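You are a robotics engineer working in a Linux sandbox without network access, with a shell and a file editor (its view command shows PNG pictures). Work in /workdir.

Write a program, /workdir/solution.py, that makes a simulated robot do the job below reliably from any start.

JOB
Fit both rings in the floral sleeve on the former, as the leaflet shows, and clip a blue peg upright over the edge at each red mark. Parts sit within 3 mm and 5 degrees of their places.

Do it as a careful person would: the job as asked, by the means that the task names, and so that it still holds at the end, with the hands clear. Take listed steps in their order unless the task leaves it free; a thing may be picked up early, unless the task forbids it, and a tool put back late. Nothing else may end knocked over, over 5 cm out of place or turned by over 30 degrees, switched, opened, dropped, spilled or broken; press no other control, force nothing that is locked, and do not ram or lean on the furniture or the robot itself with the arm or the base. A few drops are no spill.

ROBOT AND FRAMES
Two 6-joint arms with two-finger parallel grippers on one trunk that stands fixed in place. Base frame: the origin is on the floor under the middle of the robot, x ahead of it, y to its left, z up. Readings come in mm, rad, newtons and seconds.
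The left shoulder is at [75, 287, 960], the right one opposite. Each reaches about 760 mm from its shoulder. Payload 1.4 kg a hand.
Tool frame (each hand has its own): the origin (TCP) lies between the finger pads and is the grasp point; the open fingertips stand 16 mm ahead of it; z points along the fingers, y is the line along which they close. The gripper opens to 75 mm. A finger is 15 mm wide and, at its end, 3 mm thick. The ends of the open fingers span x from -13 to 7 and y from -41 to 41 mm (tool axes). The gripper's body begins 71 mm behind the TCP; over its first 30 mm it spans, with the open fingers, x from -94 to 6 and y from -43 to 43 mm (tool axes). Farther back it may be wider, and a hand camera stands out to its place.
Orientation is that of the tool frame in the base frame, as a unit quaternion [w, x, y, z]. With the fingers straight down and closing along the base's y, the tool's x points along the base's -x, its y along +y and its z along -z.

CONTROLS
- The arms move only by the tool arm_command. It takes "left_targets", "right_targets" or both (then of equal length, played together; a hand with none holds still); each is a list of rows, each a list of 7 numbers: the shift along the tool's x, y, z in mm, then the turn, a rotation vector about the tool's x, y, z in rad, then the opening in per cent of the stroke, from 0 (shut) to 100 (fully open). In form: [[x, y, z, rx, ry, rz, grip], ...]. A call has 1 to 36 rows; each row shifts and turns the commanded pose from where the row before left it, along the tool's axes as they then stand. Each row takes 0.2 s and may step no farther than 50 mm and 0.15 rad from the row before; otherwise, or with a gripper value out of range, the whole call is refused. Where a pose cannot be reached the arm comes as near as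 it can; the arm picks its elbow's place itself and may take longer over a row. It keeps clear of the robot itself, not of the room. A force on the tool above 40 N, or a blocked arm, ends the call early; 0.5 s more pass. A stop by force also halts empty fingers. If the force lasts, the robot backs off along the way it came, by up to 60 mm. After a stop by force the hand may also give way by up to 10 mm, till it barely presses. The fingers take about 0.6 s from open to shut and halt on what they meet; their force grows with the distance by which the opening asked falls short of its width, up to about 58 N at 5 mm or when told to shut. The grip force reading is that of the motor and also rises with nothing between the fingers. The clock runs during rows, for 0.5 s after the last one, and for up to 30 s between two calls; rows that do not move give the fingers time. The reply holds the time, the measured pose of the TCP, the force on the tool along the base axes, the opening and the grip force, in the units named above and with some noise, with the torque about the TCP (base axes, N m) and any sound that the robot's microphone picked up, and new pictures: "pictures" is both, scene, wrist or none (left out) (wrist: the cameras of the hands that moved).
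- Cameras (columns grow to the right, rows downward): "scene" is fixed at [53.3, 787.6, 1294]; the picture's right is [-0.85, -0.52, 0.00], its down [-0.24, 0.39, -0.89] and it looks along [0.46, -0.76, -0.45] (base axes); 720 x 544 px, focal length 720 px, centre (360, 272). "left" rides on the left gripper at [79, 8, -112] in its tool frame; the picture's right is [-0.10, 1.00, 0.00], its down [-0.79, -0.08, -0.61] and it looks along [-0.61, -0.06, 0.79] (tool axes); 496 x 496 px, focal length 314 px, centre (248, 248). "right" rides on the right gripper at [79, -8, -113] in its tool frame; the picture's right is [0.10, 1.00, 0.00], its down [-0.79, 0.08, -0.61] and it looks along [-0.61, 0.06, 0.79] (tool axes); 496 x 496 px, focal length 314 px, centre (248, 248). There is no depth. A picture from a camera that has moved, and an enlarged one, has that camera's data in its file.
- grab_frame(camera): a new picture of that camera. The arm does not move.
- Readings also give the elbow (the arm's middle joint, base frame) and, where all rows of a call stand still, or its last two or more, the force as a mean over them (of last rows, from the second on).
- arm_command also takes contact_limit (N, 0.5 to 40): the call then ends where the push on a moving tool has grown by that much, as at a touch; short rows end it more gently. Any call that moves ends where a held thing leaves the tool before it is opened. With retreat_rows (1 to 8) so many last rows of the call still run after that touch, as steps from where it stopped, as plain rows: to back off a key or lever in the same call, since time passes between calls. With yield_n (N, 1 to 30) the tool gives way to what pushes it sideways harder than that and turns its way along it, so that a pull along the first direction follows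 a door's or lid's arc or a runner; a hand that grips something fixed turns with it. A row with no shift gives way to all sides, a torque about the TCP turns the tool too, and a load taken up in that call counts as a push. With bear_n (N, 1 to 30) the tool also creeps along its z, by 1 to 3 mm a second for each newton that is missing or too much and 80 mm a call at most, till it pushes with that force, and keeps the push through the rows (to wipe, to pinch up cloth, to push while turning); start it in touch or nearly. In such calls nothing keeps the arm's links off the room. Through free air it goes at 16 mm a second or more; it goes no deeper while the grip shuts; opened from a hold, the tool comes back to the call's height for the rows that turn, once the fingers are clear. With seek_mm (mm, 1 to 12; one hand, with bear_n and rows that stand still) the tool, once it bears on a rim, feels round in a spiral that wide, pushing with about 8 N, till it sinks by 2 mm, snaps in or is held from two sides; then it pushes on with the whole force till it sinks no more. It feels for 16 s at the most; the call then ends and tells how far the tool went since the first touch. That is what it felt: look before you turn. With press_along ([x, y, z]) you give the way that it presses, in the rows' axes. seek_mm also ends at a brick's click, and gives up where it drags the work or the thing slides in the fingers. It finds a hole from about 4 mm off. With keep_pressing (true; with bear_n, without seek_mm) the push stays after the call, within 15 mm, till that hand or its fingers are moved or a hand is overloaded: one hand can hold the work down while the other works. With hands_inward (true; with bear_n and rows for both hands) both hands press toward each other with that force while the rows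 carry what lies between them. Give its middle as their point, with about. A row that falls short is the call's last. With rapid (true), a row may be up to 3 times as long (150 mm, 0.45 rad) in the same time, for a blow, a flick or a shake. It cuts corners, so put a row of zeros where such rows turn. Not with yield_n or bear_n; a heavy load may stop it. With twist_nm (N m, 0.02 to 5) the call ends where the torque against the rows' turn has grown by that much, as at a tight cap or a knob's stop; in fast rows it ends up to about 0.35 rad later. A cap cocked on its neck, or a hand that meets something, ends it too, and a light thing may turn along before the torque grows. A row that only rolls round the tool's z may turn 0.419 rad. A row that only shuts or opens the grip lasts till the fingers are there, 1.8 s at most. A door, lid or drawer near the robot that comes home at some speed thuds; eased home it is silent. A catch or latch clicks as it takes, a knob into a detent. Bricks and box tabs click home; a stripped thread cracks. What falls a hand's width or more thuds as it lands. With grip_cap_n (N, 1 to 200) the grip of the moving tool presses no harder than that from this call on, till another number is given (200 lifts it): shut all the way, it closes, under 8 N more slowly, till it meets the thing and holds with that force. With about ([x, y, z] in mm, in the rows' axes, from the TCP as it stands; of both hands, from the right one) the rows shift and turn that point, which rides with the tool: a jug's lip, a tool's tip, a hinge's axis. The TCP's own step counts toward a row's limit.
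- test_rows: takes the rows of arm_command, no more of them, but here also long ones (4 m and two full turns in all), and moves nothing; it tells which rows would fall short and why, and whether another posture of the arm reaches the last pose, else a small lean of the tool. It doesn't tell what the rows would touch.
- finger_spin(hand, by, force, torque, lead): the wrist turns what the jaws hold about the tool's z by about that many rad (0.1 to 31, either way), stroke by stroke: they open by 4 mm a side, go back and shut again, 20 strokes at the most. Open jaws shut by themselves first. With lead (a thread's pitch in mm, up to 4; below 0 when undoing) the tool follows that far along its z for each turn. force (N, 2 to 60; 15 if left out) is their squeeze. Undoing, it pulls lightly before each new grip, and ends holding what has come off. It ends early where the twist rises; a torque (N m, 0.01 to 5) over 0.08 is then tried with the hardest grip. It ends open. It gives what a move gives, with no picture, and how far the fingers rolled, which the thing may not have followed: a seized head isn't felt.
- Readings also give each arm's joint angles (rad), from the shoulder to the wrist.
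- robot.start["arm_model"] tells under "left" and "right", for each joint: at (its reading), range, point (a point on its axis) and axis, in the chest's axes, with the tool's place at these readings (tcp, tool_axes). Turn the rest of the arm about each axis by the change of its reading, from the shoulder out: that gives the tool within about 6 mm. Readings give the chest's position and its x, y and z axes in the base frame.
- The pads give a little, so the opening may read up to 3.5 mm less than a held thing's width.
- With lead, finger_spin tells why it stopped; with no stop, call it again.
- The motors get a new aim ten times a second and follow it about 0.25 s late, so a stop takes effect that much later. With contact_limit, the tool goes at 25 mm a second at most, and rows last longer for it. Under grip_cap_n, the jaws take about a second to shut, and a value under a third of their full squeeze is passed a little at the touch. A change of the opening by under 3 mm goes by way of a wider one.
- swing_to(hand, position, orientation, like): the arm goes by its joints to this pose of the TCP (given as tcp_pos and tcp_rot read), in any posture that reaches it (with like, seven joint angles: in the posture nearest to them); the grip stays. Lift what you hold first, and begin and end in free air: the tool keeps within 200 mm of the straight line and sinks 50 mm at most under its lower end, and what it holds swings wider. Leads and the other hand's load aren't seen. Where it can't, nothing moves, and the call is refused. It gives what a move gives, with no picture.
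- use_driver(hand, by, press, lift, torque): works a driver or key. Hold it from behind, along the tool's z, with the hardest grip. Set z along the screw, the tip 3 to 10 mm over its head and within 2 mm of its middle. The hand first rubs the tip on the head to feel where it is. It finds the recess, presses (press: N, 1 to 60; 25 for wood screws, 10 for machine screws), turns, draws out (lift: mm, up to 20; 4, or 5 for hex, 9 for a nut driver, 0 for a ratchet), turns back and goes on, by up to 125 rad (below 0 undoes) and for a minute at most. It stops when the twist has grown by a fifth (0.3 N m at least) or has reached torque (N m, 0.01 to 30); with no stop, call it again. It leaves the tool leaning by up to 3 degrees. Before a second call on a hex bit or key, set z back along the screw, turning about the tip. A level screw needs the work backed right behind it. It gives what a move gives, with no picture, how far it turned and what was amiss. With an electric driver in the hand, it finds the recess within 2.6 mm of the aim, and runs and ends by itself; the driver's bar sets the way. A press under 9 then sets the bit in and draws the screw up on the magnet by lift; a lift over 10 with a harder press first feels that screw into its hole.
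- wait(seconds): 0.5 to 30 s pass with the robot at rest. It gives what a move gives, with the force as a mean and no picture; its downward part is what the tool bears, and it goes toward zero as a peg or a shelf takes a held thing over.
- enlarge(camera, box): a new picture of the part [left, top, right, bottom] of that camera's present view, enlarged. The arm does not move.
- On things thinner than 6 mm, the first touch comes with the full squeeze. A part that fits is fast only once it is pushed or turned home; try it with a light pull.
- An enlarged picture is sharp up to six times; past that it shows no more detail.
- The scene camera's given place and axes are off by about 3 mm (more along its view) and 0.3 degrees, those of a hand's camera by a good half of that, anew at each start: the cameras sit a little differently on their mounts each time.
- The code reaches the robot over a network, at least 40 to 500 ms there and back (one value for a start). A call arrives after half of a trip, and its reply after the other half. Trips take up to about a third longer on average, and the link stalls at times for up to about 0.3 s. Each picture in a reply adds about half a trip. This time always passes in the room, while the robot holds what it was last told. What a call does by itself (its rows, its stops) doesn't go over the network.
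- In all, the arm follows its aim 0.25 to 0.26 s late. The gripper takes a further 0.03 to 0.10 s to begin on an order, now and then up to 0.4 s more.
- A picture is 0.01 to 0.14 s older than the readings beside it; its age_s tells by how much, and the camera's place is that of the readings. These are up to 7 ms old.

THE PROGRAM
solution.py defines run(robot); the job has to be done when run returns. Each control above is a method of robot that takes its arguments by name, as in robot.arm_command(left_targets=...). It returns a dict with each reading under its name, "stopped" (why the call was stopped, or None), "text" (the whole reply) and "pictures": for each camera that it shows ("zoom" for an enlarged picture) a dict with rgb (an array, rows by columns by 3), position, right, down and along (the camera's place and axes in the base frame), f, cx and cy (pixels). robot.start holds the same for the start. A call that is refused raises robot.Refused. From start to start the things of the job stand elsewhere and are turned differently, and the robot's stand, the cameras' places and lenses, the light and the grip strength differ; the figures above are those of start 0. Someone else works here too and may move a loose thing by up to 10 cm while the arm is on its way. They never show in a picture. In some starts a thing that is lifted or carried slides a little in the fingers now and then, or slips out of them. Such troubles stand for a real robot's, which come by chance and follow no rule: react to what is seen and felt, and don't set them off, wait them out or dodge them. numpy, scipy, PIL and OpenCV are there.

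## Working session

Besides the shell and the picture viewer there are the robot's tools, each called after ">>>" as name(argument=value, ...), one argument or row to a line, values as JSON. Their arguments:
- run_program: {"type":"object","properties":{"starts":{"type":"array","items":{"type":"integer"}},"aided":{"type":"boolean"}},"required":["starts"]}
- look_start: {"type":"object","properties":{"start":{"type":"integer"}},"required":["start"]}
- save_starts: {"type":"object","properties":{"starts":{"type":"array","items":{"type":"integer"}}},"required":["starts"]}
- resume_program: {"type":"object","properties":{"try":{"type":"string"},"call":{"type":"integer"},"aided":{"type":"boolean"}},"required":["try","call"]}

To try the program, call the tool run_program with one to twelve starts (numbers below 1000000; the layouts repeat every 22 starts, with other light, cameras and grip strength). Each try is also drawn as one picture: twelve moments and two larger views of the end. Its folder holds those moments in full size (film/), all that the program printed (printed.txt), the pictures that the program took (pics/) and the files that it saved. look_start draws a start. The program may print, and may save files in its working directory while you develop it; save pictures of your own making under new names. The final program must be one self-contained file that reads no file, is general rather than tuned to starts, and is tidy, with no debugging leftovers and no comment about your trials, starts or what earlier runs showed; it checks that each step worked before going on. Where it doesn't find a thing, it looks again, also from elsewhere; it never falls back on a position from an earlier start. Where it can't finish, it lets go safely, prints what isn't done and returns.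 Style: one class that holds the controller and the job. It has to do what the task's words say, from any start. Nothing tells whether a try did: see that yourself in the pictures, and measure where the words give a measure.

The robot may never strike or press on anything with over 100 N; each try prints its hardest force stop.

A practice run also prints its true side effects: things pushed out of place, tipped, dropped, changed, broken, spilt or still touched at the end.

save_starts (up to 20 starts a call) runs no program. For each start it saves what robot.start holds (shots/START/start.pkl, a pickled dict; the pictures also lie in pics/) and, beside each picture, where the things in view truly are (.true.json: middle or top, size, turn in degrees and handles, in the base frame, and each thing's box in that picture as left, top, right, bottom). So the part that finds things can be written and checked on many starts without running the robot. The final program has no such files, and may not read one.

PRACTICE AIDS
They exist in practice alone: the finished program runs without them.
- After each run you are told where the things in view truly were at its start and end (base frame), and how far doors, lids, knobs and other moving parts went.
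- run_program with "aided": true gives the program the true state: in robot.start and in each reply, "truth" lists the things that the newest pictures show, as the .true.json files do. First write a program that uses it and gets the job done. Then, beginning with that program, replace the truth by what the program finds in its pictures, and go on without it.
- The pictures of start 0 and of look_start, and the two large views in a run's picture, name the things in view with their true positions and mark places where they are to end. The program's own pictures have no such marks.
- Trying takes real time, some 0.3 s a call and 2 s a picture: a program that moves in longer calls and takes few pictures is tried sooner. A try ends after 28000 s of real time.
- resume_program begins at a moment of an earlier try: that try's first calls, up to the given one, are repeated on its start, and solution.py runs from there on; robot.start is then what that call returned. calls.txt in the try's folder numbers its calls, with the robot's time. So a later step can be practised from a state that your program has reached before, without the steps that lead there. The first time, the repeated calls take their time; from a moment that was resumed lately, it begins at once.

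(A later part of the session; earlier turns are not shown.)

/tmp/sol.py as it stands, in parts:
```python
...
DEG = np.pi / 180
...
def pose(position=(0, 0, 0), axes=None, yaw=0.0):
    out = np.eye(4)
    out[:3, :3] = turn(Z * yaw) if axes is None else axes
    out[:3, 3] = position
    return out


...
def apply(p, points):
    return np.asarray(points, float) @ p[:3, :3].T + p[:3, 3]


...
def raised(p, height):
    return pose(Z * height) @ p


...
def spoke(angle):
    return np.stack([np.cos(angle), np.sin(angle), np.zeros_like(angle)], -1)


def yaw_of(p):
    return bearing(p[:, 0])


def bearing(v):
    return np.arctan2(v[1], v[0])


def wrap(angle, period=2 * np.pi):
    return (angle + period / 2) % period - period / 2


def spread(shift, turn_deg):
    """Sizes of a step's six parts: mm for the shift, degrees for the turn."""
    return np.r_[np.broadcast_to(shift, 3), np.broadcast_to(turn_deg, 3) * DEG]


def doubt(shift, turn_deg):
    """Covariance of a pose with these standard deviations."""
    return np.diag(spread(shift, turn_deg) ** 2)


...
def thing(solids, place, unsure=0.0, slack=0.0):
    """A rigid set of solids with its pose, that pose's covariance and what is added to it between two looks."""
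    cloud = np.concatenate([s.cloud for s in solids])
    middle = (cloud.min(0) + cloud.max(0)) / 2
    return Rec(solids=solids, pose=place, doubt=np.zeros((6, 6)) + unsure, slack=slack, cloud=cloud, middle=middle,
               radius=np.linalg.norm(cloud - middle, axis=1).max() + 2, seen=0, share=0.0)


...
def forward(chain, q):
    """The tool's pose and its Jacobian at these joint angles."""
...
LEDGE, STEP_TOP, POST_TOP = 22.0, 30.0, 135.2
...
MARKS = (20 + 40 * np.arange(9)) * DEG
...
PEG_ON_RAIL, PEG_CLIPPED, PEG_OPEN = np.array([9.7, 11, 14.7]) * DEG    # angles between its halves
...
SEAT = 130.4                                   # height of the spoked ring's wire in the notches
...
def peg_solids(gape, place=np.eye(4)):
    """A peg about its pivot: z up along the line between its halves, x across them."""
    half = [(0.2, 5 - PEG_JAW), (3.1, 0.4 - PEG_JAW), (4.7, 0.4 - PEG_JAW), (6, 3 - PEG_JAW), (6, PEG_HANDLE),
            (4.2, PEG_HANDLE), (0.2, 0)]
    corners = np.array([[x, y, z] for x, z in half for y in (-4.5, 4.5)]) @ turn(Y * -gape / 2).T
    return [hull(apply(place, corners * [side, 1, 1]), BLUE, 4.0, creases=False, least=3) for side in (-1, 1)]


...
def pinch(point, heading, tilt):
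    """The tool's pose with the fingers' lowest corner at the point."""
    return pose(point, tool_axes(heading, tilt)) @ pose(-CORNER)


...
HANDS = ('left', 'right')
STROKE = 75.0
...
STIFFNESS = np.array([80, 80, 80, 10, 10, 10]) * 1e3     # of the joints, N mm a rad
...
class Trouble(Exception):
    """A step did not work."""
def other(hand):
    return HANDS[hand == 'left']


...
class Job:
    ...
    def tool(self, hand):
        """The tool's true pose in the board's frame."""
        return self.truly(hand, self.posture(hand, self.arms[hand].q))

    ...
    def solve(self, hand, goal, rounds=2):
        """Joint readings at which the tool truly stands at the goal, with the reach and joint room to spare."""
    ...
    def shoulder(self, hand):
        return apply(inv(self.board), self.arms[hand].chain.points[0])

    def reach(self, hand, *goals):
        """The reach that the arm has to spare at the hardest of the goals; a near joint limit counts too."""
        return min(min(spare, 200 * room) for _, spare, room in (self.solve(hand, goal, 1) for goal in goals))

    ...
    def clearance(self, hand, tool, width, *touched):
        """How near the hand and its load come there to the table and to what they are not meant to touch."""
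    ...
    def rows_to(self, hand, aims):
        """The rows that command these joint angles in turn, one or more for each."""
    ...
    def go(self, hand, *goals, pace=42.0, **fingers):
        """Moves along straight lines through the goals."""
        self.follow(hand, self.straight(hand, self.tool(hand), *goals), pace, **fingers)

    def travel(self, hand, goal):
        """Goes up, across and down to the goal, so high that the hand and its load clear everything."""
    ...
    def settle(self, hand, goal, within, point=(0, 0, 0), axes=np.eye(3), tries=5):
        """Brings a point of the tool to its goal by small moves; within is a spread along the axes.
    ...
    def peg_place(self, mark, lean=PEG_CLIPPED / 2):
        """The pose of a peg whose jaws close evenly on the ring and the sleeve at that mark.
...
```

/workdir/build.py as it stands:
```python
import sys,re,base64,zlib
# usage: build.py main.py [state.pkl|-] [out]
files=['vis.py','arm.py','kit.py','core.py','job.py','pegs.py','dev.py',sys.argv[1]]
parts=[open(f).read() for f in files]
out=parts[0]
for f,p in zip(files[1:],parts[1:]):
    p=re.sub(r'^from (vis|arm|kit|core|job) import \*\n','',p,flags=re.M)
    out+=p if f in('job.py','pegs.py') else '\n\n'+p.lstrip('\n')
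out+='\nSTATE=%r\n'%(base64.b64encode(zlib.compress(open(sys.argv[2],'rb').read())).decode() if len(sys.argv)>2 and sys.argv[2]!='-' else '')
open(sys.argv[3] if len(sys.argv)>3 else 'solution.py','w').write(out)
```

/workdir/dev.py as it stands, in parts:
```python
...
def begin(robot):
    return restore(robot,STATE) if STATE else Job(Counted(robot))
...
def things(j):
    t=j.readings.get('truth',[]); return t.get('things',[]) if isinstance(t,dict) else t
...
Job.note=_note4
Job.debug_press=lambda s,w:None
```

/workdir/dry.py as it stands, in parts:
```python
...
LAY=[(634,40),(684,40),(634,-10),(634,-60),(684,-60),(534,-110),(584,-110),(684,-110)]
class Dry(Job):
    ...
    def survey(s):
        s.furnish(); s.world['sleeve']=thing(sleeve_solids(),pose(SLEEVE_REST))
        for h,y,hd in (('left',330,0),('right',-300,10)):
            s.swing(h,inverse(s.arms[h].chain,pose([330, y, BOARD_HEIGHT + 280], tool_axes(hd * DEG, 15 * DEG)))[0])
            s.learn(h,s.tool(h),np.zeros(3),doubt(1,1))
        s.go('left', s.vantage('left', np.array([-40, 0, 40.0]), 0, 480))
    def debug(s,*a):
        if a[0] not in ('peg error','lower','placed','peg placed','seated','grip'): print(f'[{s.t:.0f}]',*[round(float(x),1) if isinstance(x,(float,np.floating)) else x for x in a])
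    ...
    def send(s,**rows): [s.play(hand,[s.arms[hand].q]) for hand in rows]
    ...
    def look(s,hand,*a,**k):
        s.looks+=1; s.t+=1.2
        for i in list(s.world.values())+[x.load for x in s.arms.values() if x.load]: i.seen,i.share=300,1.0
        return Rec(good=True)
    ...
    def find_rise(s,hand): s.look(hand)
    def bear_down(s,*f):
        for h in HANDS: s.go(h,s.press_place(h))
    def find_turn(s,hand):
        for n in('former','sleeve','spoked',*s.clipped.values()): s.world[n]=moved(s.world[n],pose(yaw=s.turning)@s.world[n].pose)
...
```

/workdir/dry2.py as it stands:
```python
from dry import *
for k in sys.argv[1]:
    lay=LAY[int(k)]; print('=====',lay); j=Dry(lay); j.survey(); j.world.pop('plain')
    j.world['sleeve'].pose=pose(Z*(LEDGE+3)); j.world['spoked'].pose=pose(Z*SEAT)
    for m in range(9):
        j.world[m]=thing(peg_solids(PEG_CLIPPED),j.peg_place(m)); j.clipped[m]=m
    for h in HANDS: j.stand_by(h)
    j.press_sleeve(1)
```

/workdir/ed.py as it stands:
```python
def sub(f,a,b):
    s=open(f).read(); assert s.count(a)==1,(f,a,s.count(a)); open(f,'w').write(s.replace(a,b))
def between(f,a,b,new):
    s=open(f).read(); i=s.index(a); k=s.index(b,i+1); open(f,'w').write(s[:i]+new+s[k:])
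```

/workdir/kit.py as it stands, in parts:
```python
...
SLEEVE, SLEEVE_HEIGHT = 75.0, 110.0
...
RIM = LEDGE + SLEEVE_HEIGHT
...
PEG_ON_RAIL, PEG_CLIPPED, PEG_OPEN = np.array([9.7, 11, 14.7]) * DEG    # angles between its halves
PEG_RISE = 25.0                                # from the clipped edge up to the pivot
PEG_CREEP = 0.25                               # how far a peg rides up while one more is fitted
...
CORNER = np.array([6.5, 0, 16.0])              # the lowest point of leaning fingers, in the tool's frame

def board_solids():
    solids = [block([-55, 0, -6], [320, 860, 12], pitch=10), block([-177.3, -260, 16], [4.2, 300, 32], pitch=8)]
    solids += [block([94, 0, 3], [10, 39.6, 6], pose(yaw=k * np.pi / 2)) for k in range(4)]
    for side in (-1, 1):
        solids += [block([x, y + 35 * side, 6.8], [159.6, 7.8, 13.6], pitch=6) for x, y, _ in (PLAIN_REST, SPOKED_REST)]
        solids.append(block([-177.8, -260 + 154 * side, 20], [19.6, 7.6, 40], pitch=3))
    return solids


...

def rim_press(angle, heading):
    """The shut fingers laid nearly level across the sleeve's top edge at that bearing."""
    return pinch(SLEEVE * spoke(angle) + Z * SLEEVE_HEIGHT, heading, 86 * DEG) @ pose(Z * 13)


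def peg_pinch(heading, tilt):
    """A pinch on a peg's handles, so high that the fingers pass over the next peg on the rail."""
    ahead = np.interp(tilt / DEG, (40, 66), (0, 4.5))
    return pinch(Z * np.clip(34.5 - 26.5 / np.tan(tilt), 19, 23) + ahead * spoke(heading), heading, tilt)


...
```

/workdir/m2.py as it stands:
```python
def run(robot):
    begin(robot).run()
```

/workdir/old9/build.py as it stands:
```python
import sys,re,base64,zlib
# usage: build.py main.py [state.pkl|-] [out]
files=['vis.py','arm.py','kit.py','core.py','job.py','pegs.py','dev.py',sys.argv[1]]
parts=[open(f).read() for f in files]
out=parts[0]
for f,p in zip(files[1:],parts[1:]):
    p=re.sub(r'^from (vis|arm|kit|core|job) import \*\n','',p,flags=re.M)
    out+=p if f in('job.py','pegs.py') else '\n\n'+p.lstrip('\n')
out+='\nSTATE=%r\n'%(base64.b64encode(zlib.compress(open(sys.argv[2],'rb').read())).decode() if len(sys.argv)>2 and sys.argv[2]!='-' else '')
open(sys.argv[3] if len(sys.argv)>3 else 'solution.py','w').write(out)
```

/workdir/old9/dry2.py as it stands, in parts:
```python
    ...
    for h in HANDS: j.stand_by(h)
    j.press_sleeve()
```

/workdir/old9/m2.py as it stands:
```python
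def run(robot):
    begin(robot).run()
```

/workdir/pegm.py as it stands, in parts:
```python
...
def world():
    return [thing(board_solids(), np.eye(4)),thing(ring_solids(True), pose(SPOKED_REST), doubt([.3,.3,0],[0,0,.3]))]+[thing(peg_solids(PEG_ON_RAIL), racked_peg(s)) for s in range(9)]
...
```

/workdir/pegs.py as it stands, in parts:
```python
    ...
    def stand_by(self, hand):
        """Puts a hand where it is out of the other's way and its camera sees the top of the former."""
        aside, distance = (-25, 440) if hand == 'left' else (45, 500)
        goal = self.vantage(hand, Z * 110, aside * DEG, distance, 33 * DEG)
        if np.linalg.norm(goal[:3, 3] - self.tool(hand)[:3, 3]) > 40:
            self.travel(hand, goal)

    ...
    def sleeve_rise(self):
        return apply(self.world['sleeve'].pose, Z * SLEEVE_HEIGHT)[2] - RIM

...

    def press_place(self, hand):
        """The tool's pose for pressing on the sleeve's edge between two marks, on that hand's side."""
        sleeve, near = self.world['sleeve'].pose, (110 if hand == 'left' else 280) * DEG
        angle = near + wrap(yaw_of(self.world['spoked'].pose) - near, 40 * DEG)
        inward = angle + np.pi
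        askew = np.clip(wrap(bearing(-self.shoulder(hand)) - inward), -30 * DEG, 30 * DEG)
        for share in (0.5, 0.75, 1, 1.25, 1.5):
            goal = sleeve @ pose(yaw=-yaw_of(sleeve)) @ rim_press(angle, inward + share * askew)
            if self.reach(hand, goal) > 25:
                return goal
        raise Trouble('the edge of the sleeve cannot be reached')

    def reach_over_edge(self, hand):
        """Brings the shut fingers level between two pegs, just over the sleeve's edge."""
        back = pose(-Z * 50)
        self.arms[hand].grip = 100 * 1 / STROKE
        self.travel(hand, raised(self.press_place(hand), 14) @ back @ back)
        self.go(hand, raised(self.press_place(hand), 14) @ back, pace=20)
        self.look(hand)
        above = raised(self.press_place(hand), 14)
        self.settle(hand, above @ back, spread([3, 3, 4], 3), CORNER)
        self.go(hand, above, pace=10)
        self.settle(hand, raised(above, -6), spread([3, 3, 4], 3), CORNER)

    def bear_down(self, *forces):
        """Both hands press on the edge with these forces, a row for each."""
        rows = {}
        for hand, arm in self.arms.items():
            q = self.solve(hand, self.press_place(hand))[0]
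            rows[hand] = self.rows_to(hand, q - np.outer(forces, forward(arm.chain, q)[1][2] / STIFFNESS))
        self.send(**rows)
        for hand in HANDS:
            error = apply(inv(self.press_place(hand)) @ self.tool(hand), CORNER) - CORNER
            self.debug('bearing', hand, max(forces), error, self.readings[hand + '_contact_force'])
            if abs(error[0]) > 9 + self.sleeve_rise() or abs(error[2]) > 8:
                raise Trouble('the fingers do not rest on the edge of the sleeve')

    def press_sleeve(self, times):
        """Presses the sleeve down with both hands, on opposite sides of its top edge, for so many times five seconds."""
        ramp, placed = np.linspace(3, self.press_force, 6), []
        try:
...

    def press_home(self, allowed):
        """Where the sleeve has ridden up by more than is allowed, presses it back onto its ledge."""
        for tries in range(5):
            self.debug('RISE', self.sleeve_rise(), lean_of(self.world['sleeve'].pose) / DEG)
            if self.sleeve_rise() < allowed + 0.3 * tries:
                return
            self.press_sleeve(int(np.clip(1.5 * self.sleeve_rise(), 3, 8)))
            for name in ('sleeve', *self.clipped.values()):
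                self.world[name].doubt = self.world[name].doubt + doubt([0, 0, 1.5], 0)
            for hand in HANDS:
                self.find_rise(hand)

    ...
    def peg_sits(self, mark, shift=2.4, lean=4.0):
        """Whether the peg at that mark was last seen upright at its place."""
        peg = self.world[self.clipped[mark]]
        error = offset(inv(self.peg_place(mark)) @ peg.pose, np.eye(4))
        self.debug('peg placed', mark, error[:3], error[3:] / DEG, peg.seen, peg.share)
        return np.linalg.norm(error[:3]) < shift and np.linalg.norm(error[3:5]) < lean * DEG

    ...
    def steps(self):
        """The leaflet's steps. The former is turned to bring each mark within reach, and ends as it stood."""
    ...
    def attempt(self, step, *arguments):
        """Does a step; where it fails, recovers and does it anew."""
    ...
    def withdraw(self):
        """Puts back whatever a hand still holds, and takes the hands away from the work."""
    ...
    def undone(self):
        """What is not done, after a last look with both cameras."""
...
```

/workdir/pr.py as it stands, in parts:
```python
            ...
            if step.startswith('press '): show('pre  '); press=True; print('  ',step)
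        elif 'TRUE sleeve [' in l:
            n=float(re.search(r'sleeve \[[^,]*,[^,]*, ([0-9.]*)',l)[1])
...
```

```bash
cd /workdir && sed -n '/^\[304 /,$p' runs/045_start2/log.txt | grep -E '#####|TRUE sleeve \[|HEARD' | sed -E 's/TRUE sleeve//; s/\.0//g' | awk '/#####|HEARD/{print;next}{match($0,/ 4:[-+0-9.]*/); s=substr($0,RSTART,RLENGTH); if (s!=p) print; p=s}' | cut -c1-150 | head -50; ls runs/045_start2/film | head -20; grep -o ' 4:[0-9.]* ' <(grep LEVERS runs/045_start2/log.txt) | uniq | tr -d '\n'
```

```text
[306 t401]  [634, -9, 830] ring [635.  -9. 888.] 0:+22.5 4:-2.5 5:-2.5 6:-1.5 7:-0.5 8:-0.5
[314 t411] ##### clip_peg right 0
[328 t426] ##### clip_peg right 0
[368 t470]  [635, -9, 830] ring [635.  -9. 888.] 0:-0.5 4:-1.5 5:-1.5 6:-0.5 7:-0.5 8:+0.5
[372 t474] ##### clip_peg right 0
[386 t489] ##### clip_peg right 0
[396 t500]  [635, -9, 830] ring [635.  -8. 888.] 0:+0.5 4:+5.5 5:-1.5 6:-0.5 7:+0.5 8:+0.5
[400 t503] ##### turn_former right 1 3.32
[408 t514]  [633, -9, 831] ring [634.  -9. 888.] 3:+5.5 4:-0.5 5:-0.5 6:+0.5 7:+0.5 8:+0.5
[411 t519] ##### clip_peg right 1
[412 t519]  [633, -9, 831] ring [634.  -9. 888.] 0:+0.5 4:+5.5 5:-0.5 6:-0.5 7:+0.5 8:+0.5
[417 t528] HEARD thud lift_peg rise follow play send
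[427 t541]  [633, -9, 831] ring [634.  -9. 888.] 0:+0.5 1:+4.5 4:+6.5 5:-0.5 6:+0.5 7:+0.5 8:+0.5
[434 t550] ##### turn_former left 1 29
[442 t564]  [635, -8, 831] ring [635. -10. 889.] 2:+6.5 3:-0.5 4:+0.5 5:+1.5 6:+1.5 7:+1.5 8:+1.5
[445 t570] ##### clip_peg left 2
[446 t570]  [635, -8, 831] ring [635. -10. 889.] 0:+1.5 1:+1.5 4:+6.5 5:-0.5 6:+0.5 7:+1.5 8:+1.5
[455 t583] HEARD thud lift_peg rise follow play send
[469 t599]  [634, -9, 831] ring [636. -10. 889.] 0:+0.5 1:+0.5 2:+1.5 4:+7.5 5:+0.5 6:+1.5 7:+1.5 8:+1.5
[474 t605] ##### clip_peg right 3
[481 t621] HEARD thud lift_peg rise follow play send
[498 t643] ##### press_home 0.9
[498 t643] ##### press 3
[516 t668]  [635, -8, 829] ring [635.  -9. 888.] 0:+1.5 1:+1.5 2:+2.5 3:+0.5 4:+6.5 5:-0.5 6:-0.5 7:+0.5 8:+0.5
[519 t692]  [634, -8, 830] ring [635.  -9. 888.] 0:+1.5 1:+1.5 2:+2.5 3:+1.5 4:+7.5 5:-0.5 6:+0.5 7:+0.5 8:+0.5
00_0s.png
01_38s.png
02_60s.png
03_93s.png
04_121s.png
05_175s.png
06_222s.png
07_314s.png
08_395s.png
09_541s.png
10_634s.png
11_707s.png
 4:11.5  4:11.4  4:11.5  4:11.8  4:11.7  4:11.6  4:12.2  4:12.1  4:12.0  4:10.0  4:9.7  4:9.6  4:9.7  4:9.6  4:9.8  4:9.9  4:10.1  4:10.0  4:10.1 
```

```bash
cd /workdir && python3 jp.py | grep -v "press" | sed -E 's/res \[[^]]*\]//; s/\. / /g' | cut -c1-230
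```

```text
026_start1 turn_form z0 0.0 sl [ 4 -2  2.] ring [ 5 -3  3.] {}  []  > 
026_start1 right 3 z0 3.0 sl [ 0 -6 14.] ring [-1  0 -1.] {0: 12, 1: 5, 2: 4, 3: 7, 4: 16, 5: 20, 6: 23, 7: 22, 8: 18}  []  > 
030_start0 right 0 z0 1.0 sl [1 0 7.] ring [1 2 2.] {0: -18, 4: 8, 5: 6, 6: 5, 7: 5, 8: 5}  []  > 
033_start0 left 5 z0 0.0 sl [0 1 2.] ring [1 0 1.] {4: -2, 5: -18}  []  > 
033_start0 left 2 z0 5.0 sl [-1 -1  6.] ring [ 0  1 -1.] {0: 3, 1: 4, 2: 8, 4: 8, 5: 11, 6: 12, 7: 7, 8: 5}  []  > 
033_start0 right 3 z0 11.0 sl [ 2 -3  3.] ring [0 0 0.] {0: 8, 1: 2, 2: 0, 3: -21, 4: 10, 5: 4, 6: 5, 7: 10, 8: 10}  []  > 
033_start1 right 0 z0 1.0 sl [ 0 -2  5.] ring [1 0 1.] {0: -16, 4: 6, 5: 4, 6: 3, 7: 2, 8: 3}  []  > 
033_start11 EXP -5 0 z0 5.0 sl [0 0 2.] ring [0 0 0.] {0: 1, 1: 2, 3: 3, 4: 2, 5: 2, 6: 2, 7: 2, 8: 0}  []  > 
033_start14 turn_form z0 0.0 sl [ 4 -6  5.] ring [ 7 -8  5.] {4: 8}  []  > 
033_start3 right 1 z0 1.0 sl [-1 -1  4.] ring [0 0 0.] {0: 2, 1: -22, 4: 5, 5: 5, 6: 4, 7: 3, 8: 2}  []  > 
033_start3 EXP -3 -2 z0 6.0 sl [ 1 -2  2.] ring [0 0 0.] {0: 7, 1: 2, 2: 1, 3: 0, 4: 1, 5: 2, 6: 4, 7: 5, 8: 5}  []  > 
033_start3 EXP -5 0 z0 8.0 sl [-1 -2  5.] ring [0 0 0.] {0: 3, 1: 1, 2: 9, 3: -2, 4: 7, 5: 8, 6: 13, 7: 8, 8: 6}  []  > 
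035_start0 EXP 6 z0 4.0 sl [ 1 -1  2.] ring [-1  1 -1.] {0: 4, 1: 2, 2: 1, 3: 0, 4: -1, 5: 0, 6: 1, 7: 3, 8: 4}  []  > 
035_start11 EXP 10 z0 6.0 sl [ 3 -1 10.] ring [0 0 0.] {0: 13, 1: 13, 2: 10, 3: 9, 4: 9, 5: 9, 6: 11, 7: 15, 8: 14}  []  > 
035_start2 EXP 13 z0 5.0 sl [ 1 -2  2.] ring [0 0 0.] {0: 3, 1: 2, 2: 1, 3: 0, 4: 2, 5: 3, 6: 5, 7: 5, 8: 4}  []  > 
035_start3 right 0 z0 1.0 sl [-1 -1  8.] ring [0 1 2.] {0: 8, 4: 10, 5: 7, 6: 4, 7: 3, 8: 6}  []  > 
035_start9 right 0 z0 1.0 sl [-1 -1  4.] ring [-1  0  1.] {0: 4, 4: 5, 5: 4, 6: 3, 7: 2, 8: 3}  []  > 
035_start9 right 1 z0 6.0 sl [-5 -5 17.] ring [ 1  0 -1.] {0: 3, 1: 14, 4: 30, 5: 27, 6: 19, 7: 9, 8: 1}  []  > 
036_start13 right 0 z0 1.0 sl [ 0 -1  4.] ring [0 1 1.] {0: 3, 4: 5, 5: 4, 6: 2, 7: 2, 8: 3}  []  > 
036_start13 right 1 z0 5.0 sl [-4 -4 14.] ring [-1  0  0.] {0: 5, 1: 12, 4: 23, 5: 20, 6: 13, 7: 5, 8: 3}  []  > 
036_start3 right 0 z0 1.0 sl [0 0 5.] ring [1 1 2.] {0: 5, 4: 6, 5: 4, 6: 4, 7: 4, 8: 4}  []  > 
036_start9 right 7 z0 0.0 sl [1 0 2.] ring [0 0 1.] {4: 3, 5: 4, 6: 4, 7: 3}  []  > 
038_start0 right 0 z0 1.0 sl [-1 -2  4.] ring [ 0 -1  1.] {0: 3, 4: 4, 5: 2, 6: 1, 7: 1, 8: 2}  []  6:9.6 7:10.6 8:11.2  >  0:11.6 6:9.8 7:10.0 8:9.8 
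038_start10 EXP 8 z0 4.0 sl [-2  0  8.] ring [-1  2  1.] {0: 6, 4: 16, 5: 7, 6: 5, 7: 3, 8: 4}  []  6:9.2 7:9.4 8:11.0  >  0:9.3 6:9.5 7:8.9 8:8.9 
038_start13 right 0 z0 1.0 sl [0 1 4.] ring [-1  2  1.] {0: 3, 4: 5, 5: 4, 6: 3, 7: 2, 8: 3}  []  6:10.9 7:10.8 8:11.8  >  0:11.9 6:11.0 7:10.5 8:10.7 
038_start17 EXP 9 z0 4.0 sl [ 0 -1  3.] ring [0 1 0.] {0: 3, 4: 5, 5: 3, 6: 1, 7: 0, 8: 1}  []  4:10.1 6:8.5 7:9.7 8:10.2  >  0:10.4 4:9.5 6:8.5 7:9.4 8:9.2 
038_start3 EXP 4 z0 3.0 sl [-1 -1  8.] ring [0 2 1.] {0: 7, 4: 11, 5: 7, 6: 4, 7: 3, 8: 4}  []  6:9.0 7:10.3 8:11.1  >  0:9.6 6:9.1 7:9.9 8:9.4 
038_start5 EXP 8 z0 3.0 sl [-1 -2  5.] ring [0 0 0.] {0: 6, 4: 6, 5: 3, 6: 1, 7: 1, 8: 3}  []  6:9.2 7:9.7 8:10.5  >  0:10.5 6:8.9 7:9.2 8:9.2 
038_start9 EXP 0 z0 1.0 sl [-1 -1 10.] ring [0 3 2.] {0: 9, 4: 15, 5: 10, 6: 6, 7: 5, 8: 5}  []  6:8.7 7:10.3 8:11.7  >  0:9.2 6:8.7 7:9.8 8:9.3 
043_start9 right 3 z0 2.0 sl [ 0 -2  8.] ring [ 0  1 -1.] {0: 7, 1: 7, 2: 7, 3: 7, 4: 8, 5: 8, 6: 9, 7: 8, 8: 7}  []  2:13.7 4:12.1 5:10.7  >  2:9.0 3:8.2 4:8.4 5:8.4 
045_start14 right 0 z0 1.0 sl [ 0 -1  7.] ring [0 2 1.] {0: 5, 4: 9, 5: 7, 6: 4, 7: 3, 8: 3}  []  4:11.4 6:10.0 7:10.7 8:11.7  >  0:10.1 4:9.7 6:10.1 7:10.4 8:10.2 
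045_start4 right 0 z0 1.0 sl [-1  0 11.] ring [-1  3  2.] {0: 15, 4: 14, 5: 10, 6: 7, 7: 5, 8: 6}  []  6:9.7 7:9.7 8:11.3  >  0:2.2 6:9.7 7:9.1 8:8.9 
045_start4 right 3 z0 2.0 sl [-2 -1 11.] ring [0 0 0.] {0: 0, 1: 12, 2: 14, 3: 17, 4: 14, 5: 15, 6: 13, 8: 9}  []  1:11.8 2:12.9 4:9.3 5:8.4  >  1:2.2 2:2.4 3:2.4 4:2.4 5:2.3 
```

```bash
cd /workdir && grep -l "grip_cap" *.py old*/*.py 2>/dev/null; ls -t m*.py | head -20; for f in $(grep -l grip_cap m*.py | tail -3); do echo "--- $f"; cat $f | cut -c1-220; done
```

```text
e7.py
mc.py
mg.py
old/pegs.py
old5/job.py
old5/pegs.py
old6/job.py
old6/pegs.py
old7/job.py
old7/pegs.py
old9/e7.py
old9/mc.py
old9/mg.py
mj.py
mi.py
mh.py
mg.py
mf.py
me.py
md.py
mb.py
mc.py
ma.py
m2.py
m9.py
m8.py
m7.py
m6.py
mm.py
m5.py
m4.py
m3.py
m1.py
--- mc.py
def run(robot):
    j=begin(robot); hand='right'; arm=j.arms[hand]
    j.survey(); j.stand_by('left')
    j.straddle_peg(hand,8,j.rail_hold(hand,8,j.world[8].pose,50*DEG))
    def call(tag,rows,**o):
        t=j.readings['time_s']; r=j.note(j.robot.arm_command(right_targets=rows,**o))
        print(tag,o,'dt',round(r['time_s']-t,2),'w',j.width(hand),'F',r['right_finger_force'],[l for l in r['text'].split('\n') if not l.startswith(('left','right','time','chest'))])
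    for cap in (12,8,6,5,4,3,2,1):
        call('shut',[STILL+[0]],grip_cap_n=200)
        call(' cap',[STILL+[0]],grip_cap_n=cap)
        call(' more',[STILL+[0]]*3)
        call(' open',[STILL+[37]])
    call('shut',[STILL+[0]],grip_cap_n=200)
    for w in (3.1,6.2,9.3,12.4,15.5,18.6): call(f' to {w}',[STILL+[w/.75]])
    for n in (3,6,12):
        call('shut',[STILL+[0]]); call(f' ramp{n}',[STILL+[w/.75] for w in np.linspace(7,13,n)])
--- mg.py
def run(robot):
    j=begin(robot); hand='right'; arm=j.arms[hand]
    j.survey(); j.stand_by('left')
    j.straddle_peg(hand,8,j.rail_hold(hand,8,j.world[8].pose,50*DEG))
    def call(ws,move=0,**o):
        rows=[[0,0,move*(-1)**k,0,0,0,round(float(w)/.75,3)] for k,w in enumerate(ws)]
        t=j.readings['time_s']; r=j.note(j.robot.arm_command(right_targets=rows,**o))
        p=np.array(r['right_tcp_pos']); lv=[x for x in things(j) if x['name']=='blue peg lever']
        a=min(lv,key=lambda x:np.linalg.norm(x['pivot']-apply(j.board,j.tool(hand)[:3,3])))['now'] if lv else None
        return f"{r['right_grip_width']}/{r['right_finger_force']:.0f}/{a}({r['time_s']-t-.5-.2*len(ws):.1f}){'!' if 'heard' in r else ''}"
    for move,step,first in ((0,.25,5),(0,.5,5),(0,.125,6),(.3,.25,5)):
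        out=[]
        for last in np.arange(6,9.6,max(step,.25)):
            call([20,0,0]); out.append(f'{last}:'+call([4]+list(np.arange(first,last+.01,step)),move))
        print(move,step,' '.join(out))
    call([20,0,0]); print('single',[f'{w}:'+call([w]) for w in [4,*np.arange(5,10,.25).tolist()]])
    call([20,0,0]); print('cap',[call([0],grip_cap_n=1+.01*k) for k in range(8)],[call([0]*10) for k in range(3)])
    print('cap ramp',[f'{w}:'+call([w]) for w in (3,5,6,7,7.5,8,8.5,9)])
    print(call([28],grip_cap_n=200))
```

```bash
cd /workdir && grep -h "PRESS" runs/043_start{3,13,0}/log.txt 2>/dev/null | cut -c1-130 | head -24; cat > dry3.py <<'EOF'
from dry import *
for k in sys.argv[1]:
    lay=LAY[int(k)]; print('=====',lay); j=Dry(lay); j.checks=False; j.survey(); j.world.pop('plain')
    j.world['sleeve'].pose=pose(Z*(LEDGE)); j.world['spoked'].pose=pose(Z*SEAT)
    for m in range(9): j.clipped[m]=m
    for m in range(9):
        j.world[m]=thing(peg_solids(PEG_CLIPPED),j.peg_place(m))
    for m in range(9):
        p=j.world[m].pose; top=apply(p,[-8.3,0,32.5]); out=[]
        for h in HANDS:
            best=None
            for tilt in (84,76,68,60,52):
                ok=[]
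                for aside in range(-60,61,15):
                    hd=bearing(top-j.shoulder(h))+aside*DEG
                    g=pinch(top,hd,tilt*DEG)@pose(Z*11)
                    r=j.reach(h,g)
                    if r>15:
                        c=j.clearance(h,g,1,m)
                        if c>5: ok.append(f'{aside}({wrap(hd-yaw_of(p)-np.pi)/DEG:.0f}):{r:.0f}/{c:.0f}')
                if ok: out.append(f'{h[0]} t{tilt} '+' '.join(ok)); break
        print(m,round(MARKS[m]/DEG),' | '.join(out))
EOF
python3 build.py m2.py; python3 dry3.py 175 | cut -c1-260
```

```text
[431 t537] PRESS 0 left F [-0.5, 1.5, 4.1] moved [ -5. -44. -13. -93.   5.  -4.] tip [ 9.6 -2.6 51.5]
[431 t537] PRESS 0 right F [0.0, 0.4, 1.0] moved [-0. -5. -8. 18. -1. -7.] tip [ 1.3 -0.3  2.6]
[432 t538] PRESS 1 left F [-1.1, -0.4, 7.4] moved [  -3.  -34.  -18. -103.    3.   -3.] tip [ 9.6 -4.6 49.9]
[432 t538] PRESS 1 right F [0.0, 0.0, 3.1] moved [  0.  -5.  -4.  30.   3. -21.] tip [ 0.7 -0.4  0.3]
[437 t529] PRESS 0 left F [-2.8, 1.7, 4.2] moved [ -11.  -35.  -13. -100.   17.   -4.] tip [10.7  5.5 50.6]
[437 t529] PRESS 0 right F [1.2, 0.3, 0.5] moved [ 5. -7. -1.  8.  1. -1.] tip [-0.5  2.6  3.1]
[438 t530] PRESS 1 left F [-1.3, 1.4, 6.1] moved [-10. -32. -16. -97.  12.  -2.] tip [10.3  3.7 49. ]
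[438 t530] PRESS 1 right F [-0.9, 0.2, 3.2] moved [ 4. -2. -1.  5.  0.  1.] tip [-0.8  2.6  0.5]
[439 t534] PRESS 3 left F [-0.2, 0.0, 0.0] moved [ -4.  52.  33. 161.   8.  -7.] tip [-20.8  15.8 -80. ]
[439 t534] PRESS 3 right F [0.1, 0.3, 6.0] moved [  3.   1.   2.  29.  -2. -11.] tip [-2.5  1.6 -4.8]
[440 t538] PRESS 5 left F [1.3, -0.8, 5.8] moved [ -3.  61.  40. 217.   3.  -2.] tip [-30.3  19.  -99.5]
[440 t538] PRESS 5 right F [-0.8, 0.3, 12.2] moved [ 3.  6.  4. 20. -1. -4.] tip [-2.9  1.7 -7.3]
[441 t542] PRESS 6 left F [4.2, -1.5, 6.8] moved [ -1.  62.  38. 226.   1.  -2.] tip [ -31.3   18.3 -101.3]
[441 t542] PRESS 6 right F [-1.3, 0.0, 13.6] moved [ 3.  7.  6. 20. -1. -4.] tip [-3.4  1.6 -9.1]
[438 t651] PRESS 0 left F [-1.0, 1.0, 1.5] moved [ -3. -10.   0.   9.  -6.   5.] tip [0.1 0.8 3.3]
[438 t651] PRESS 0 right F [-1.5, -0.2, 0.5] moved [ -0. -13.   4.  11.   0.   3.] tip [-0.5 -0.2  4.5]
[439 t652] PRESS 1 left F [-0.5, 0.4, 2.8] moved [-3. -2.  1. 16. -6.  3.] tip [-1.1  1.1 -2.9]
[439 t652] PRESS 1 right F [-0.1, -0.2, 2.9] moved [ 1. -5.  3.  9. -0.  1.] tip [-0.9  0.2  0.4]
[440 t656] PRESS 3 left F [0.0, -0.2, 6.4] moved [-0.  0.  2. 21. -1.  1.] tip [-1.8  0.6 -5.6]
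[440 t656] PRESS 3 right F [-0.5, 0.4, 6.9] moved [ 0. -1.  4.  9. -2. -2.] tip [-1.2 -0.1 -2.2]
===== (684, 40)
0 20 l t76 -15(126):18/6
1 60 l t84 -45(58):21/13 30(133):54/6
2 100 l t84 -60(3):23/29 -45(18):67/27 -30(33):100/27 -15(48):122/18 0(63):130/10 | r t76 0(114):18/7
3 140 l t84 -60(-41):49/21 -45(-26):97/27 -30(-11):131/28 -15(4):151/29 0(19):146/27 15(34):151/26 30(49):131/18 45(64):97/9 | r t84 -45(29):21/27 -30(44):54/20 -15(59):75/13
4 180 l t84 -30(-55):128/15 -15(-40):150/22 0(-25):147/27 15(-10):150/28 30(5):128/29 45(20):95/27 60(35):49/26 | r t84 -45(-13):58/28 -30(2):91/29 -15(17):113/27 0(32):120/27 15(47):113/19 30(62):91/11
5 220 l t84 0(-68):124/6 15(-53):116/16 30(-38):95/24 45(-23):61/27 60(-8):17/28 | r t84 -45(-58):66/13 -30(-43):99/20 -15(-28):120/27 0(-13):128/28 15(2):120/29 30(17):99/27 45(32):66/27 60(47):21/19
6 260 l t84 45(-63):15/10 | r t84 0(-56):101/14 15(-41):94/21 30(-26):72/27 45(-11):40/28
7 300 r t84 30(-67):27/7
8 340 
===== (684, -110)
0 20 
1 60 r t76 -30(111):21/7 -15(126):41/6
2 100 l t84 -30(21):42/27 -15(36):63/26 0(51):71/17 15(66):63/8 | r t84 -45(58):44/13
3 140 l t84 -45(-38):32/24 -30(-23):65/27 -15(-8):86/28 0(7):94/28 15(22):86/27 30(37):65/24 45(52):32/16 | r t84 -60(2):45/29 -45(17):90/27 -30(32):124/27 -15(47):145/19 0(62):149/10
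4 180 l t84 -30(-67):53/7 -15(-52):74/17 0(-37):82/25 15(-22):74/27 30(-7):53/29 45(8):20/28 | r t84 -60(-41):47/21 -45(-26):103/27 -30(-11):154/28 -15(4):141/29 0(19):135/27 15(34):141/26 30(49):154/18 45(64):103/9
5 220 l t84 15(-64):34/9 | r t84 -30(-56):151/14 -15(-41):142/21 0(-26):137/27 15(-11):142/28 30(4):151/29 45(19):103/27 60(34):47/26
6 260 r t84 0(-69):146/5 15(-54):139/16 30(-39):117/23 45(-24):83/27 60(-9):39/28
7 300 r t84 45(-64):37/9
8 340 r t76 15(-131):37/7 30(-116):17/7
===== (534, -110)
0 20 l t76 -45(79):28/6 -30(94):61/7 -15(109):82/7 0(124):89/6 15(139):82/6 | r t84 45(-133):103/6
1 60 l t84 -60(25):45/27 -45(40):90/22 -30(55):123/15 | r t76 -60(86):64/7 -45(101):113/6 -30(116):153/7 -15(131):175/7
2 100 l t84 -60(-16):45/27 -45(-1):102/29 -30(14):152/28 -15(29):136/27 0(44):131/20 15(59):136/13 | r t84 -60(49):41/18 -45(64):97/9
3 140 l t84 -60(-61):44/11 -45(-46):100/19 -30(-31):145/27 -15(-16):129/28 0(-1):124/29 15(14):129/28 30(29):145/27 45(44):100/20 60(59):44/13 | r t84 -60(9):35/28 -45(24):90/27 -30(39):119/23 -15(54):104/15
4 180 l t84 -15(-60):136/12 0(-45):131/19 15(-30):136/27 30(-15):152/28 45(-0):102/30 60(15):46/28 | r t84 -60(-35):29/26 -45(-20):84/27 -30(-5):111/29 -15(10):97/28 0(25):91/27 15(40):97/22 30(55):111/15
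5 220 l t84 30(-57):121/14 45(-42):88/21 60(-27):43/27 | r t84 -45(-66):84/8 -30(-51):111/17 -15(-36):96/26 0(-21):89/27 15(-6):96/29 30(9):111/28 45(24):84/27 60(39):29/23
6 260 l t76 0(-126):87/6 15(-111):80/7 30(-96):59/7 45(-81):26/6 | r t84 0(-65):99/8 15(-50):103/17 30(-35):118/26 45(-20):90/27 60(-5):34/29
7 300 l t76 30(-133):33/7 | r t84 -30(-136):133/6 45(-61):96/12 60(-46):40/19
8 340 l t76 -30(131):33/7 | r t76 15(-128):177/6 30(-113):156/7 45(-98):113/7 60(-83):64/5
```

```bash
cd /workdir && cat > /tmp/e.py <<'EOF'
import sys; sys.path.insert(0,'/workdir')
from ed import *
between('kit.py','def rim_press','def peg_pinch','''def laid_on(point, heading, tilt, beyond):
    """The tool's pose with the lower edge of the shut fingers on the point, and their tips so far beyond it."""
    return pinch(point, heading, tilt) @ pose(Z * beyond)


''')
sub('kit.py','''PEG_RISE = 25.0 ''','''PEG_TOP = np.array([-8.3, 0, 32.4])            # the end of a clipped peg's inner handle, which stands over the wire
PEG_RISE = 25.0 ''')
between('pegs.py','''    def press_place(self''','''    def press_home''','''    def press_place(self, hand):
        """The tool's pose for pressing on the sleeve's edge between two marks, on that hand's side."""
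        sleeve, near = self.world['sleeve'].pose, (110 if hand == 'left' else 280) * DEG
        angle = near + wrap(yaw_of(self.world['spoked'].pose) - near, 40 * DEG)
        edge = apply(sleeve, SLEEVE * spoke(angle - yaw_of(sleeve)) + Z * SLEEVE_HEIGHT)
        askew = np.clip(wrap(bearing(-self.shoulder(hand)) - angle - np.pi), -30 * DEG, 30 * DEG)
        goals = [laid_on(edge, angle + np.pi + share * askew, 85 * DEG, 13) for share in np.arange(0.5, 1.8, 0.25)]
        return max(goals, key=lambda goal: min(self.reach(hand, goal), 20))

    def reach_over_edge(self, hand):
        """Brings the shut fingers level between two pegs, just over the sleeve's edge; returns where they are to press."""
        back = pose(-Z * 50)
        self.arms[hand].grip = 100 * 1 / STROKE
        self.travel(hand, raised(self.press_place(hand), 14) @ back @ back)
        self.go(hand, raised(self.press_place(hand), 14) @ back, pace=20)
        self.look(hand)
        place = self.press_place(hand)
        self.debug('press place', hand, bearing(place[:3, 2]) / DEG, self.reach(hand, place), self.clearance(hand, place, 1, 'sleeve', 'spoked'))
        self.settle(hand, raised(place, 14) @ back, spread([3, 3, 4], 3), CORNER)
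        self.go(hand, raised(place, 14), pace=10)
        self.settle(hand, raised(place, 8), spread([3, 3, 4], 3), CORNER)
        return place

    def bear_down(self, places, *forces):
        """The hands press down at their places with these forces, a row for each. Returns how far each has sunk."""
        rows = {}
        for hand, place in places.items():
            q = self.solve(hand, place)[0]
            rows[hand] = self.rows_to(hand, q - np.outer(forces, forward(self.arms[hand].chain, q)[1][2] / STIFFNESS))
        self.send(**rows)
        self.debug_bear(places, forces)
        return np.array([(apply(place, CORNER) - apply(self.tool(hand), CORNER))[2] for hand, place in places.items()])

    def press_sleeve(self):
        """Presses the sleeve down with both hands, on opposite sides of its top edge."""
        ramp, places = np.linspace(3, self.press_force, 6), {}
        try:
            for hand in HANDS:
                places[hand] = self.reach_over_edge(hand)
            if np.abs(self.bear_down(places, -0.5, 0, 1, 2, 3) - 3).max() > 9:
                raise Trouble('the fingers do not rest on the edge of the sleeve')
            self.bear_down(places, *ramp[1:], *[self.press_force] * 8, *ramp[-2::-1], 1, -1)
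        except Trouble as trouble:
            print(f'press_sleeve: {trouble}')
            self.press_force *= 0.9
        for hand, place in places.items():
            self.go(hand, raised(place, 14), raised(place, 14) @ pose(-Z * 100), pace=14)
        for hand in HANDS:
            self.arms[hand].grip = 100 * 28 / STROKE
            self.stand_by(hand)

    def push_plan(self, peg):
        """The hand, heading and tilt with which the top of a clipped peg is best reached; None where it is out of reach."""
        top, best, most = apply(self.world[peg].pose, PEG_TOP), None, 2.5
        for tilt, aside, hand in product((84, 77), sorted(range(-50, 51, 10), key=abs), HANDS):
            heading = bearing(top - self.shoulder(hand)) + aside * DEG
            goal = laid_on(top, heading, tilt * DEG, 9)
            merit = min(self.reach(hand, goal) / 3, 20)
            if merit > most:
                merit = min(merit, self.clearance(hand, goal, 1, peg))
            if merit > most:
                best, most = Rec(hand=hand, heading=heading, tilt=tilt * DEG), merit
        self.debug('push plan', best and (best.hand, best.heading / DEG, best.tilt / DEG), most)
        return best

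    def push_peg(self, mark, plan):
        """Pushes a peg that has ridden up down again, with a finger's edge on its top."""
        hand, peg = plan.hand, self.clipped[mark]

        def place():
            return laid_on(apply(self.world[peg].pose, PEG_TOP), plan.heading, plan.tilt, 9)

        self.stand_by(other(hand))
        self.arms[hand].grip = 100 * 1 / STROKE
        self.travel(hand, raised(place(), 30))
        self.look(hand)
        self.go(hand, raised(place(), 10), pace=8)
        self.settle(hand, raised(place(), 7), spread([1.5, 1.5, 3], 3), CORNER)
        self.debug_push(mark, {hand: place()})
        self.go(hand, raised(place(), 30), pace=14)

''')
sub('pegs.py','''self.press_sleeve(int(np.clip(1.5 * self.sleeve_rise(), 3, 8)))''','''self.press_sleeve()''')
sub('dev.py','''Job.debug_press=lambda s,w:None''','''Job.debug_push=lambda s,m,w:None
def _debug_bear(self,places,forces):
    for h,p in places.items(): self.debug('bearing',h,max(forces),forces[-1],(apply(self.tool(h),CORNER)-apply(p,CORNER)).round(1),'F',self.readings[h+'_contact_force'])
Job.debug_bear=_debug_bear
_ps=Job.press_sleeve
def _press_sleeve(self): self.debug('##### press sleeve'); _ps(self)
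Job.press_sleeve=_press_sleeve
def true_peg(j,mark):
    t=[x for x in things(j) if x['name']=='blue peg']; r=[x for x in things(j) if x['name'] in('spoked ring','floral sleeve')]
    if not t or not r: return np.nan
    p=j.world[j.clipped[mark]].pose[:2,3]+r[0]['centre'][:2]
    x=min(t,key=lambda x:np.linalg.norm(x['centre'][:2]-p))
    return x['centre'][2]-905.5 if np.linalg.norm(x['centre'][:2]-p)<20 else np.nan''')
sub('dry.py','''    def bear_down(s,*f):
        for h in HANDS: s.go(h,s.press_place(h))
''','''    def bear_down(s,places,*f):
        for h in places: s.go(h,places[h])
        return np.full(len(places),1.5*f[-1])
''')
sub('dry2.py','j.press_sleeve(1)','''j.press_sleeve()
    for m in (4,3,5,2,6,1,7,0,8):
        p=j.push_plan(m)
        if p: j.push_peg(m,p)''')
EOF
python3 /tmp/e.py && cat > mk.py <<'EOF'
def run(robot):
    j=begin(robot)
    place=Job.peg_place
    def peg_place(self,mark,lean=PEG_CLIPPED/2):
        p=place(self,mark,lean); p[2,3]+=1.5; return p
    Job.peg_place=peg_place
    def debug_push(self,mark,places):
        hand=list(places)[0]
        est=self.world[self.clipped[mark]].pose[2,3]-RIM-PEG_RISE; z0=true_peg(self,mark); out=[]
        for f in np.arange(1,9.1,0.5):
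            s=self.bear_down(places,*([-0.4,0,0.5,1] if f==1 else [f]))[0]; z=true_peg(self,mark)
            out.append(f'{f}/{self.readings[hand+"_contact_force"][2]}:{s:.1f}({z0-z:.0f})')
            if z<-1 or s>est+8: break
        self.bear_down(places,f/2,0,-1)
        self.debug('PUSH',mark,hand,'est',est,'true',z0,'>',true_peg(self,mark),' '.join(out))
    Job.debug_push=debug_push
    try:
        for step in j.steps():
            j.debug_step(step); j.attempt(*step)
        for m in (4,3,5,2,6,1,7,0,8):
            j.debug('##### push',m); p=j.push_plan(j.clipped[m])
            if p:
                j.push_peg(m,p); it=j.world[j.clipped[m]]; it.pose[2,3]=RIM+PEG_RISE-1; it.doubt=doubt([1,1,2],2); j.look(p.hand); j.peg_sits(m)
        j.withdraw(); print(j.undone())
    except (Trouble,robot.Refused) as t: print(t)
EOF
python3 build.py m2.py && python3 dry2.py 1475 2>&1 | cut -c1-150; python3 build.py mk.py
```

```text
===== (684, 40)
[8] ##### press sleeve
[14] press place left -45.0 129.6 9.2
[14] NEAR left [14, 8] press_sleeve reach_over_edge go
[23] press place right 62.5 35.4 5.1
[23] NEAR right [11, 6] press_sleeve reach_over_edge go
[31] NEAR left [9, 19, 30, 30] _press_sleeve press_sleeve go
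[34] NEAR right [6, 9, 30, 30] _press_sleeve press_sleeve go
[44] push plan ('left', np.float64(-25.142333415639563), 84.0) 20
[52] push plan ('left', np.float64(-20.672693695938815), 84.0) 20
[59] push plan ('right', np.float64(27.34254869557485), 84.0) 20
[70] push plan ('left', np.float64(-37.372301170204125), 84.0) 20
[82] push plan ('right', np.float64(33.902735201590254), 84.0) 20
[94] push plan ('left', np.float64(-56.8627520520646), 84.0) 9.9
[106] push plan ('right', np.float64(52.98518998586773), 84.0) 7.2
[119] push plan ('left', np.float64(-28.913535910021917), 77.0) 5.9
[132] push plan ('right', np.float64(24.622008886250814), 84.0) 4.9
===== (684, -60)
[8] ##### press sleeve
[14] press place left -45.0 106.7 9.2
[14] NEAR left [14, 8] press_sleeve reach_over_edge go
[23] press place right 70.0 26.9 6.1
[23] NEAR right [13, 7] press_sleeve reach_over_edge go
[31] NEAR left [9, 19, 30, 30] _press_sleeve press_sleeve go
[34] NEAR right [7, 12, 30, 30] _press_sleeve press_sleeve go
[43] push plan ('left', np.float64(-33.015668483556155), 84.0) 20
[52] push plan ('left', np.float64(-28.926054726278842), 84.0) 20
[58] push plan ('right', np.float64(18.87319162064085), 84.0) 20
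[69] push plan ('left', np.float64(-35.46895115945985), 84.0) 20
[81] push plan ('right', np.float64(35.63161327520094), 84.0) 20
[93] push plan ('left', np.float64(-54.46152483338261), 84.0) 7.0
[105] push plan ('right', np.float64(55.23888120548371), 84.0) 9.1
[117] push plan None 2.5
[117] push plan ('right', np.float64(27.39582292339317), 77.0) 7.0
===== (684, -110)
[8] ##### press sleeve
[14] press place left -46.7 85.2 9.5
[14] NEAR left [14, 8] press_sleeve reach_over_edge go
[24] press place right 70.0 24.3 6.1
[24] NEAR right [13, 7] press_sleeve reach_over_edge go
[31] NEAR left [9, 19, 30, 30] _press_sleeve press_sleeve go
[34] NEAR right [7, 12, 30, 30] _press_sleeve press_sleeve go
[44] push plan ('left', np.float64(-36.5024378771223), 84.0) 20
[52] push plan ('left', np.float64(-32.630325999297604), 84.0) 20
[59] push plan ('right', np.float64(14.26472033937898), 84.0) 20
[70] push plan ('left', np.float64(-39.16329477623939), 84.0) 20
[82] push plan ('right', np.float64(41.20531616428769), 84.0) 20
[93] push plan ('right', np.float64(-9.200296743359395), 77.0) 6.1
[102] push plan ('right', np.float64(61.11970243227317), 84.0) 8.3
[110] push plan None 2.5
[110] push plan ('right', np.float64(23.53912936523896), 77.0) 9.8
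===== (534, -110)
[8] ##### press sleeve
[14] press place left -50.4 81.9 10.1
[14] NEAR left [14, 9] press_sleeve reach_over_edge go
[18] UNREACH right [23.63 -0.46] press_sleeve reach_over_edge travel
[24] press place right 77.5 22.7 7.3
[24] NEAR right [14, 8] press_sleeve reach_over_edge go
[32] NEAR left [10, 20, 30, 30] _press_sleeve press_sleeve go
[34] UNREACH right [23.63 -0.46] _press_sleeve press_sleeve go
[34] NEAR right [8, 15, 30, 30] _press_sleeve press_sleeve go
[40] UNREACH right [23.56 -0.  ] press_sleeve stand_by travel
[44] push plan ('left', np.float64(-45.41794646604698), 84.0) 20
[53] push plan ('left', np.float64(-40.98068027218025), 84.0) 20
[59] push plan ('right', np.float64(19.028899267302407), 84.0) 20
[70] push plan ('left', np.float64(-36.47600914486774), 84.0) 20
[82] push plan ('right', np.float64(34.70397433843354), 84.0) 20
[93] push plan ('left', np.float64(-74.50160702940083), 84.0) 20
[104] push plan ('right', np.float64(64.27716864774676), 77.0) 14.4
[115] push plan ('right', np.float64(61.61029337661472), 77.0) 9.3
[115] NEAR right [30, 30, 30, 30, 30, 23, 11, 10] <module> push_peg travel
[121] push plan ('left', np.float64(-68.81463580609609), 77.0) 7.9
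```

```bash
cd /workdir && cat > /tmp/e.py <<'EOF'
import sys; sys.path.insert(0,'/workdir')
from ed import *
sub('pegs.py','''        return max(goals, key=lambda goal: min(self.reach(hand, goal), 20))''','''        return max(goals, key=lambda goal: min(self.reach(hand, goal, goal @ DRAWN_BACK), 20))''')
sub('pegs.py','''        back = pose(-Z * 50)
''','')
sub('pegs.py','''        self.travel(hand, raised(self.press_place(hand), 14) @ back @ back)
        self.go(hand, raised(self.press_place(hand), 14) @ back, pace=20)
''','''        self.travel(hand, raised(self.press_place(hand), 14) @ DRAWN_BACK)
''')
sub('pegs.py','''raised(place, 14) @ back,''','''raised(place, 14) @ DRAWN_BACK,''')
sub('pegs.py','''raised(place, 14) @ pose(-Z * 100)''','''raised(place, 14) @ DRAWN_BACK''')
sub('pegs.py','''self.reach(hand, place), self.cl''','''self.reach(hand, place), self.reach(hand, place @ DRAWN_BACK), self.cl''')
sub('kit.py','''

def board_solids''','''DRAWN_BACK = pose(-Z * 65)                     # a step back along the fingers that takes them clear of the shade


def board_solids''')
EOF
python3 /tmp/e.py; sed -i 's/for m in (4,3,5,2,6,1,7,0,8):/for m in map(int,sys.argv[2] if len(sys.argv)>2 else ""):/' dry2.py; python3 build.py m2.py && python3 dry2.py 01234567 2>&1 | grep -E "===|place|UNRE|ARMS" | cut -c1-150; python3 build.py mk.py
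```

```text
===== (634, 40)
[12] press place left -45.0 101.4 80.9 9.2
[20] press place right 85.0 24.1 28.4 9.1
===== (684, 40)
[12] press place left -45.0 129.6 106.1 9.2
[20] press place right 62.5 35.4 74.0 5.1
===== (634, -10)
[12] press place left -45.0 106.2 82.0 9.2
[20] press place right 77.5 52.8 37.4 7.3
===== (634, -60)
[12] press place left -46.1 115.6 88.4 9.4
[20] press place right 77.5 41.9 21.3 7.3
===== (684, -60)
[12] press place left -45.0 106.7 112.3 9.2
[20] press place right 70.0 26.9 44.7 6.1
===== (534, -110)
[13] press place left -50.4 81.9 56.5 10.1
[20] press place right 70.0 47.9 21.3 6.1
===== (584, -110)
[12] press place left -49.0 104.0 76.7 9.9
[20] press place right 70.0 49.6 25.4 6.1
===== (684, -110)
[13] press place left -46.7 85.2 122.8 9.5
[20] press place right 70.0 24.3 31.8 6.1
```

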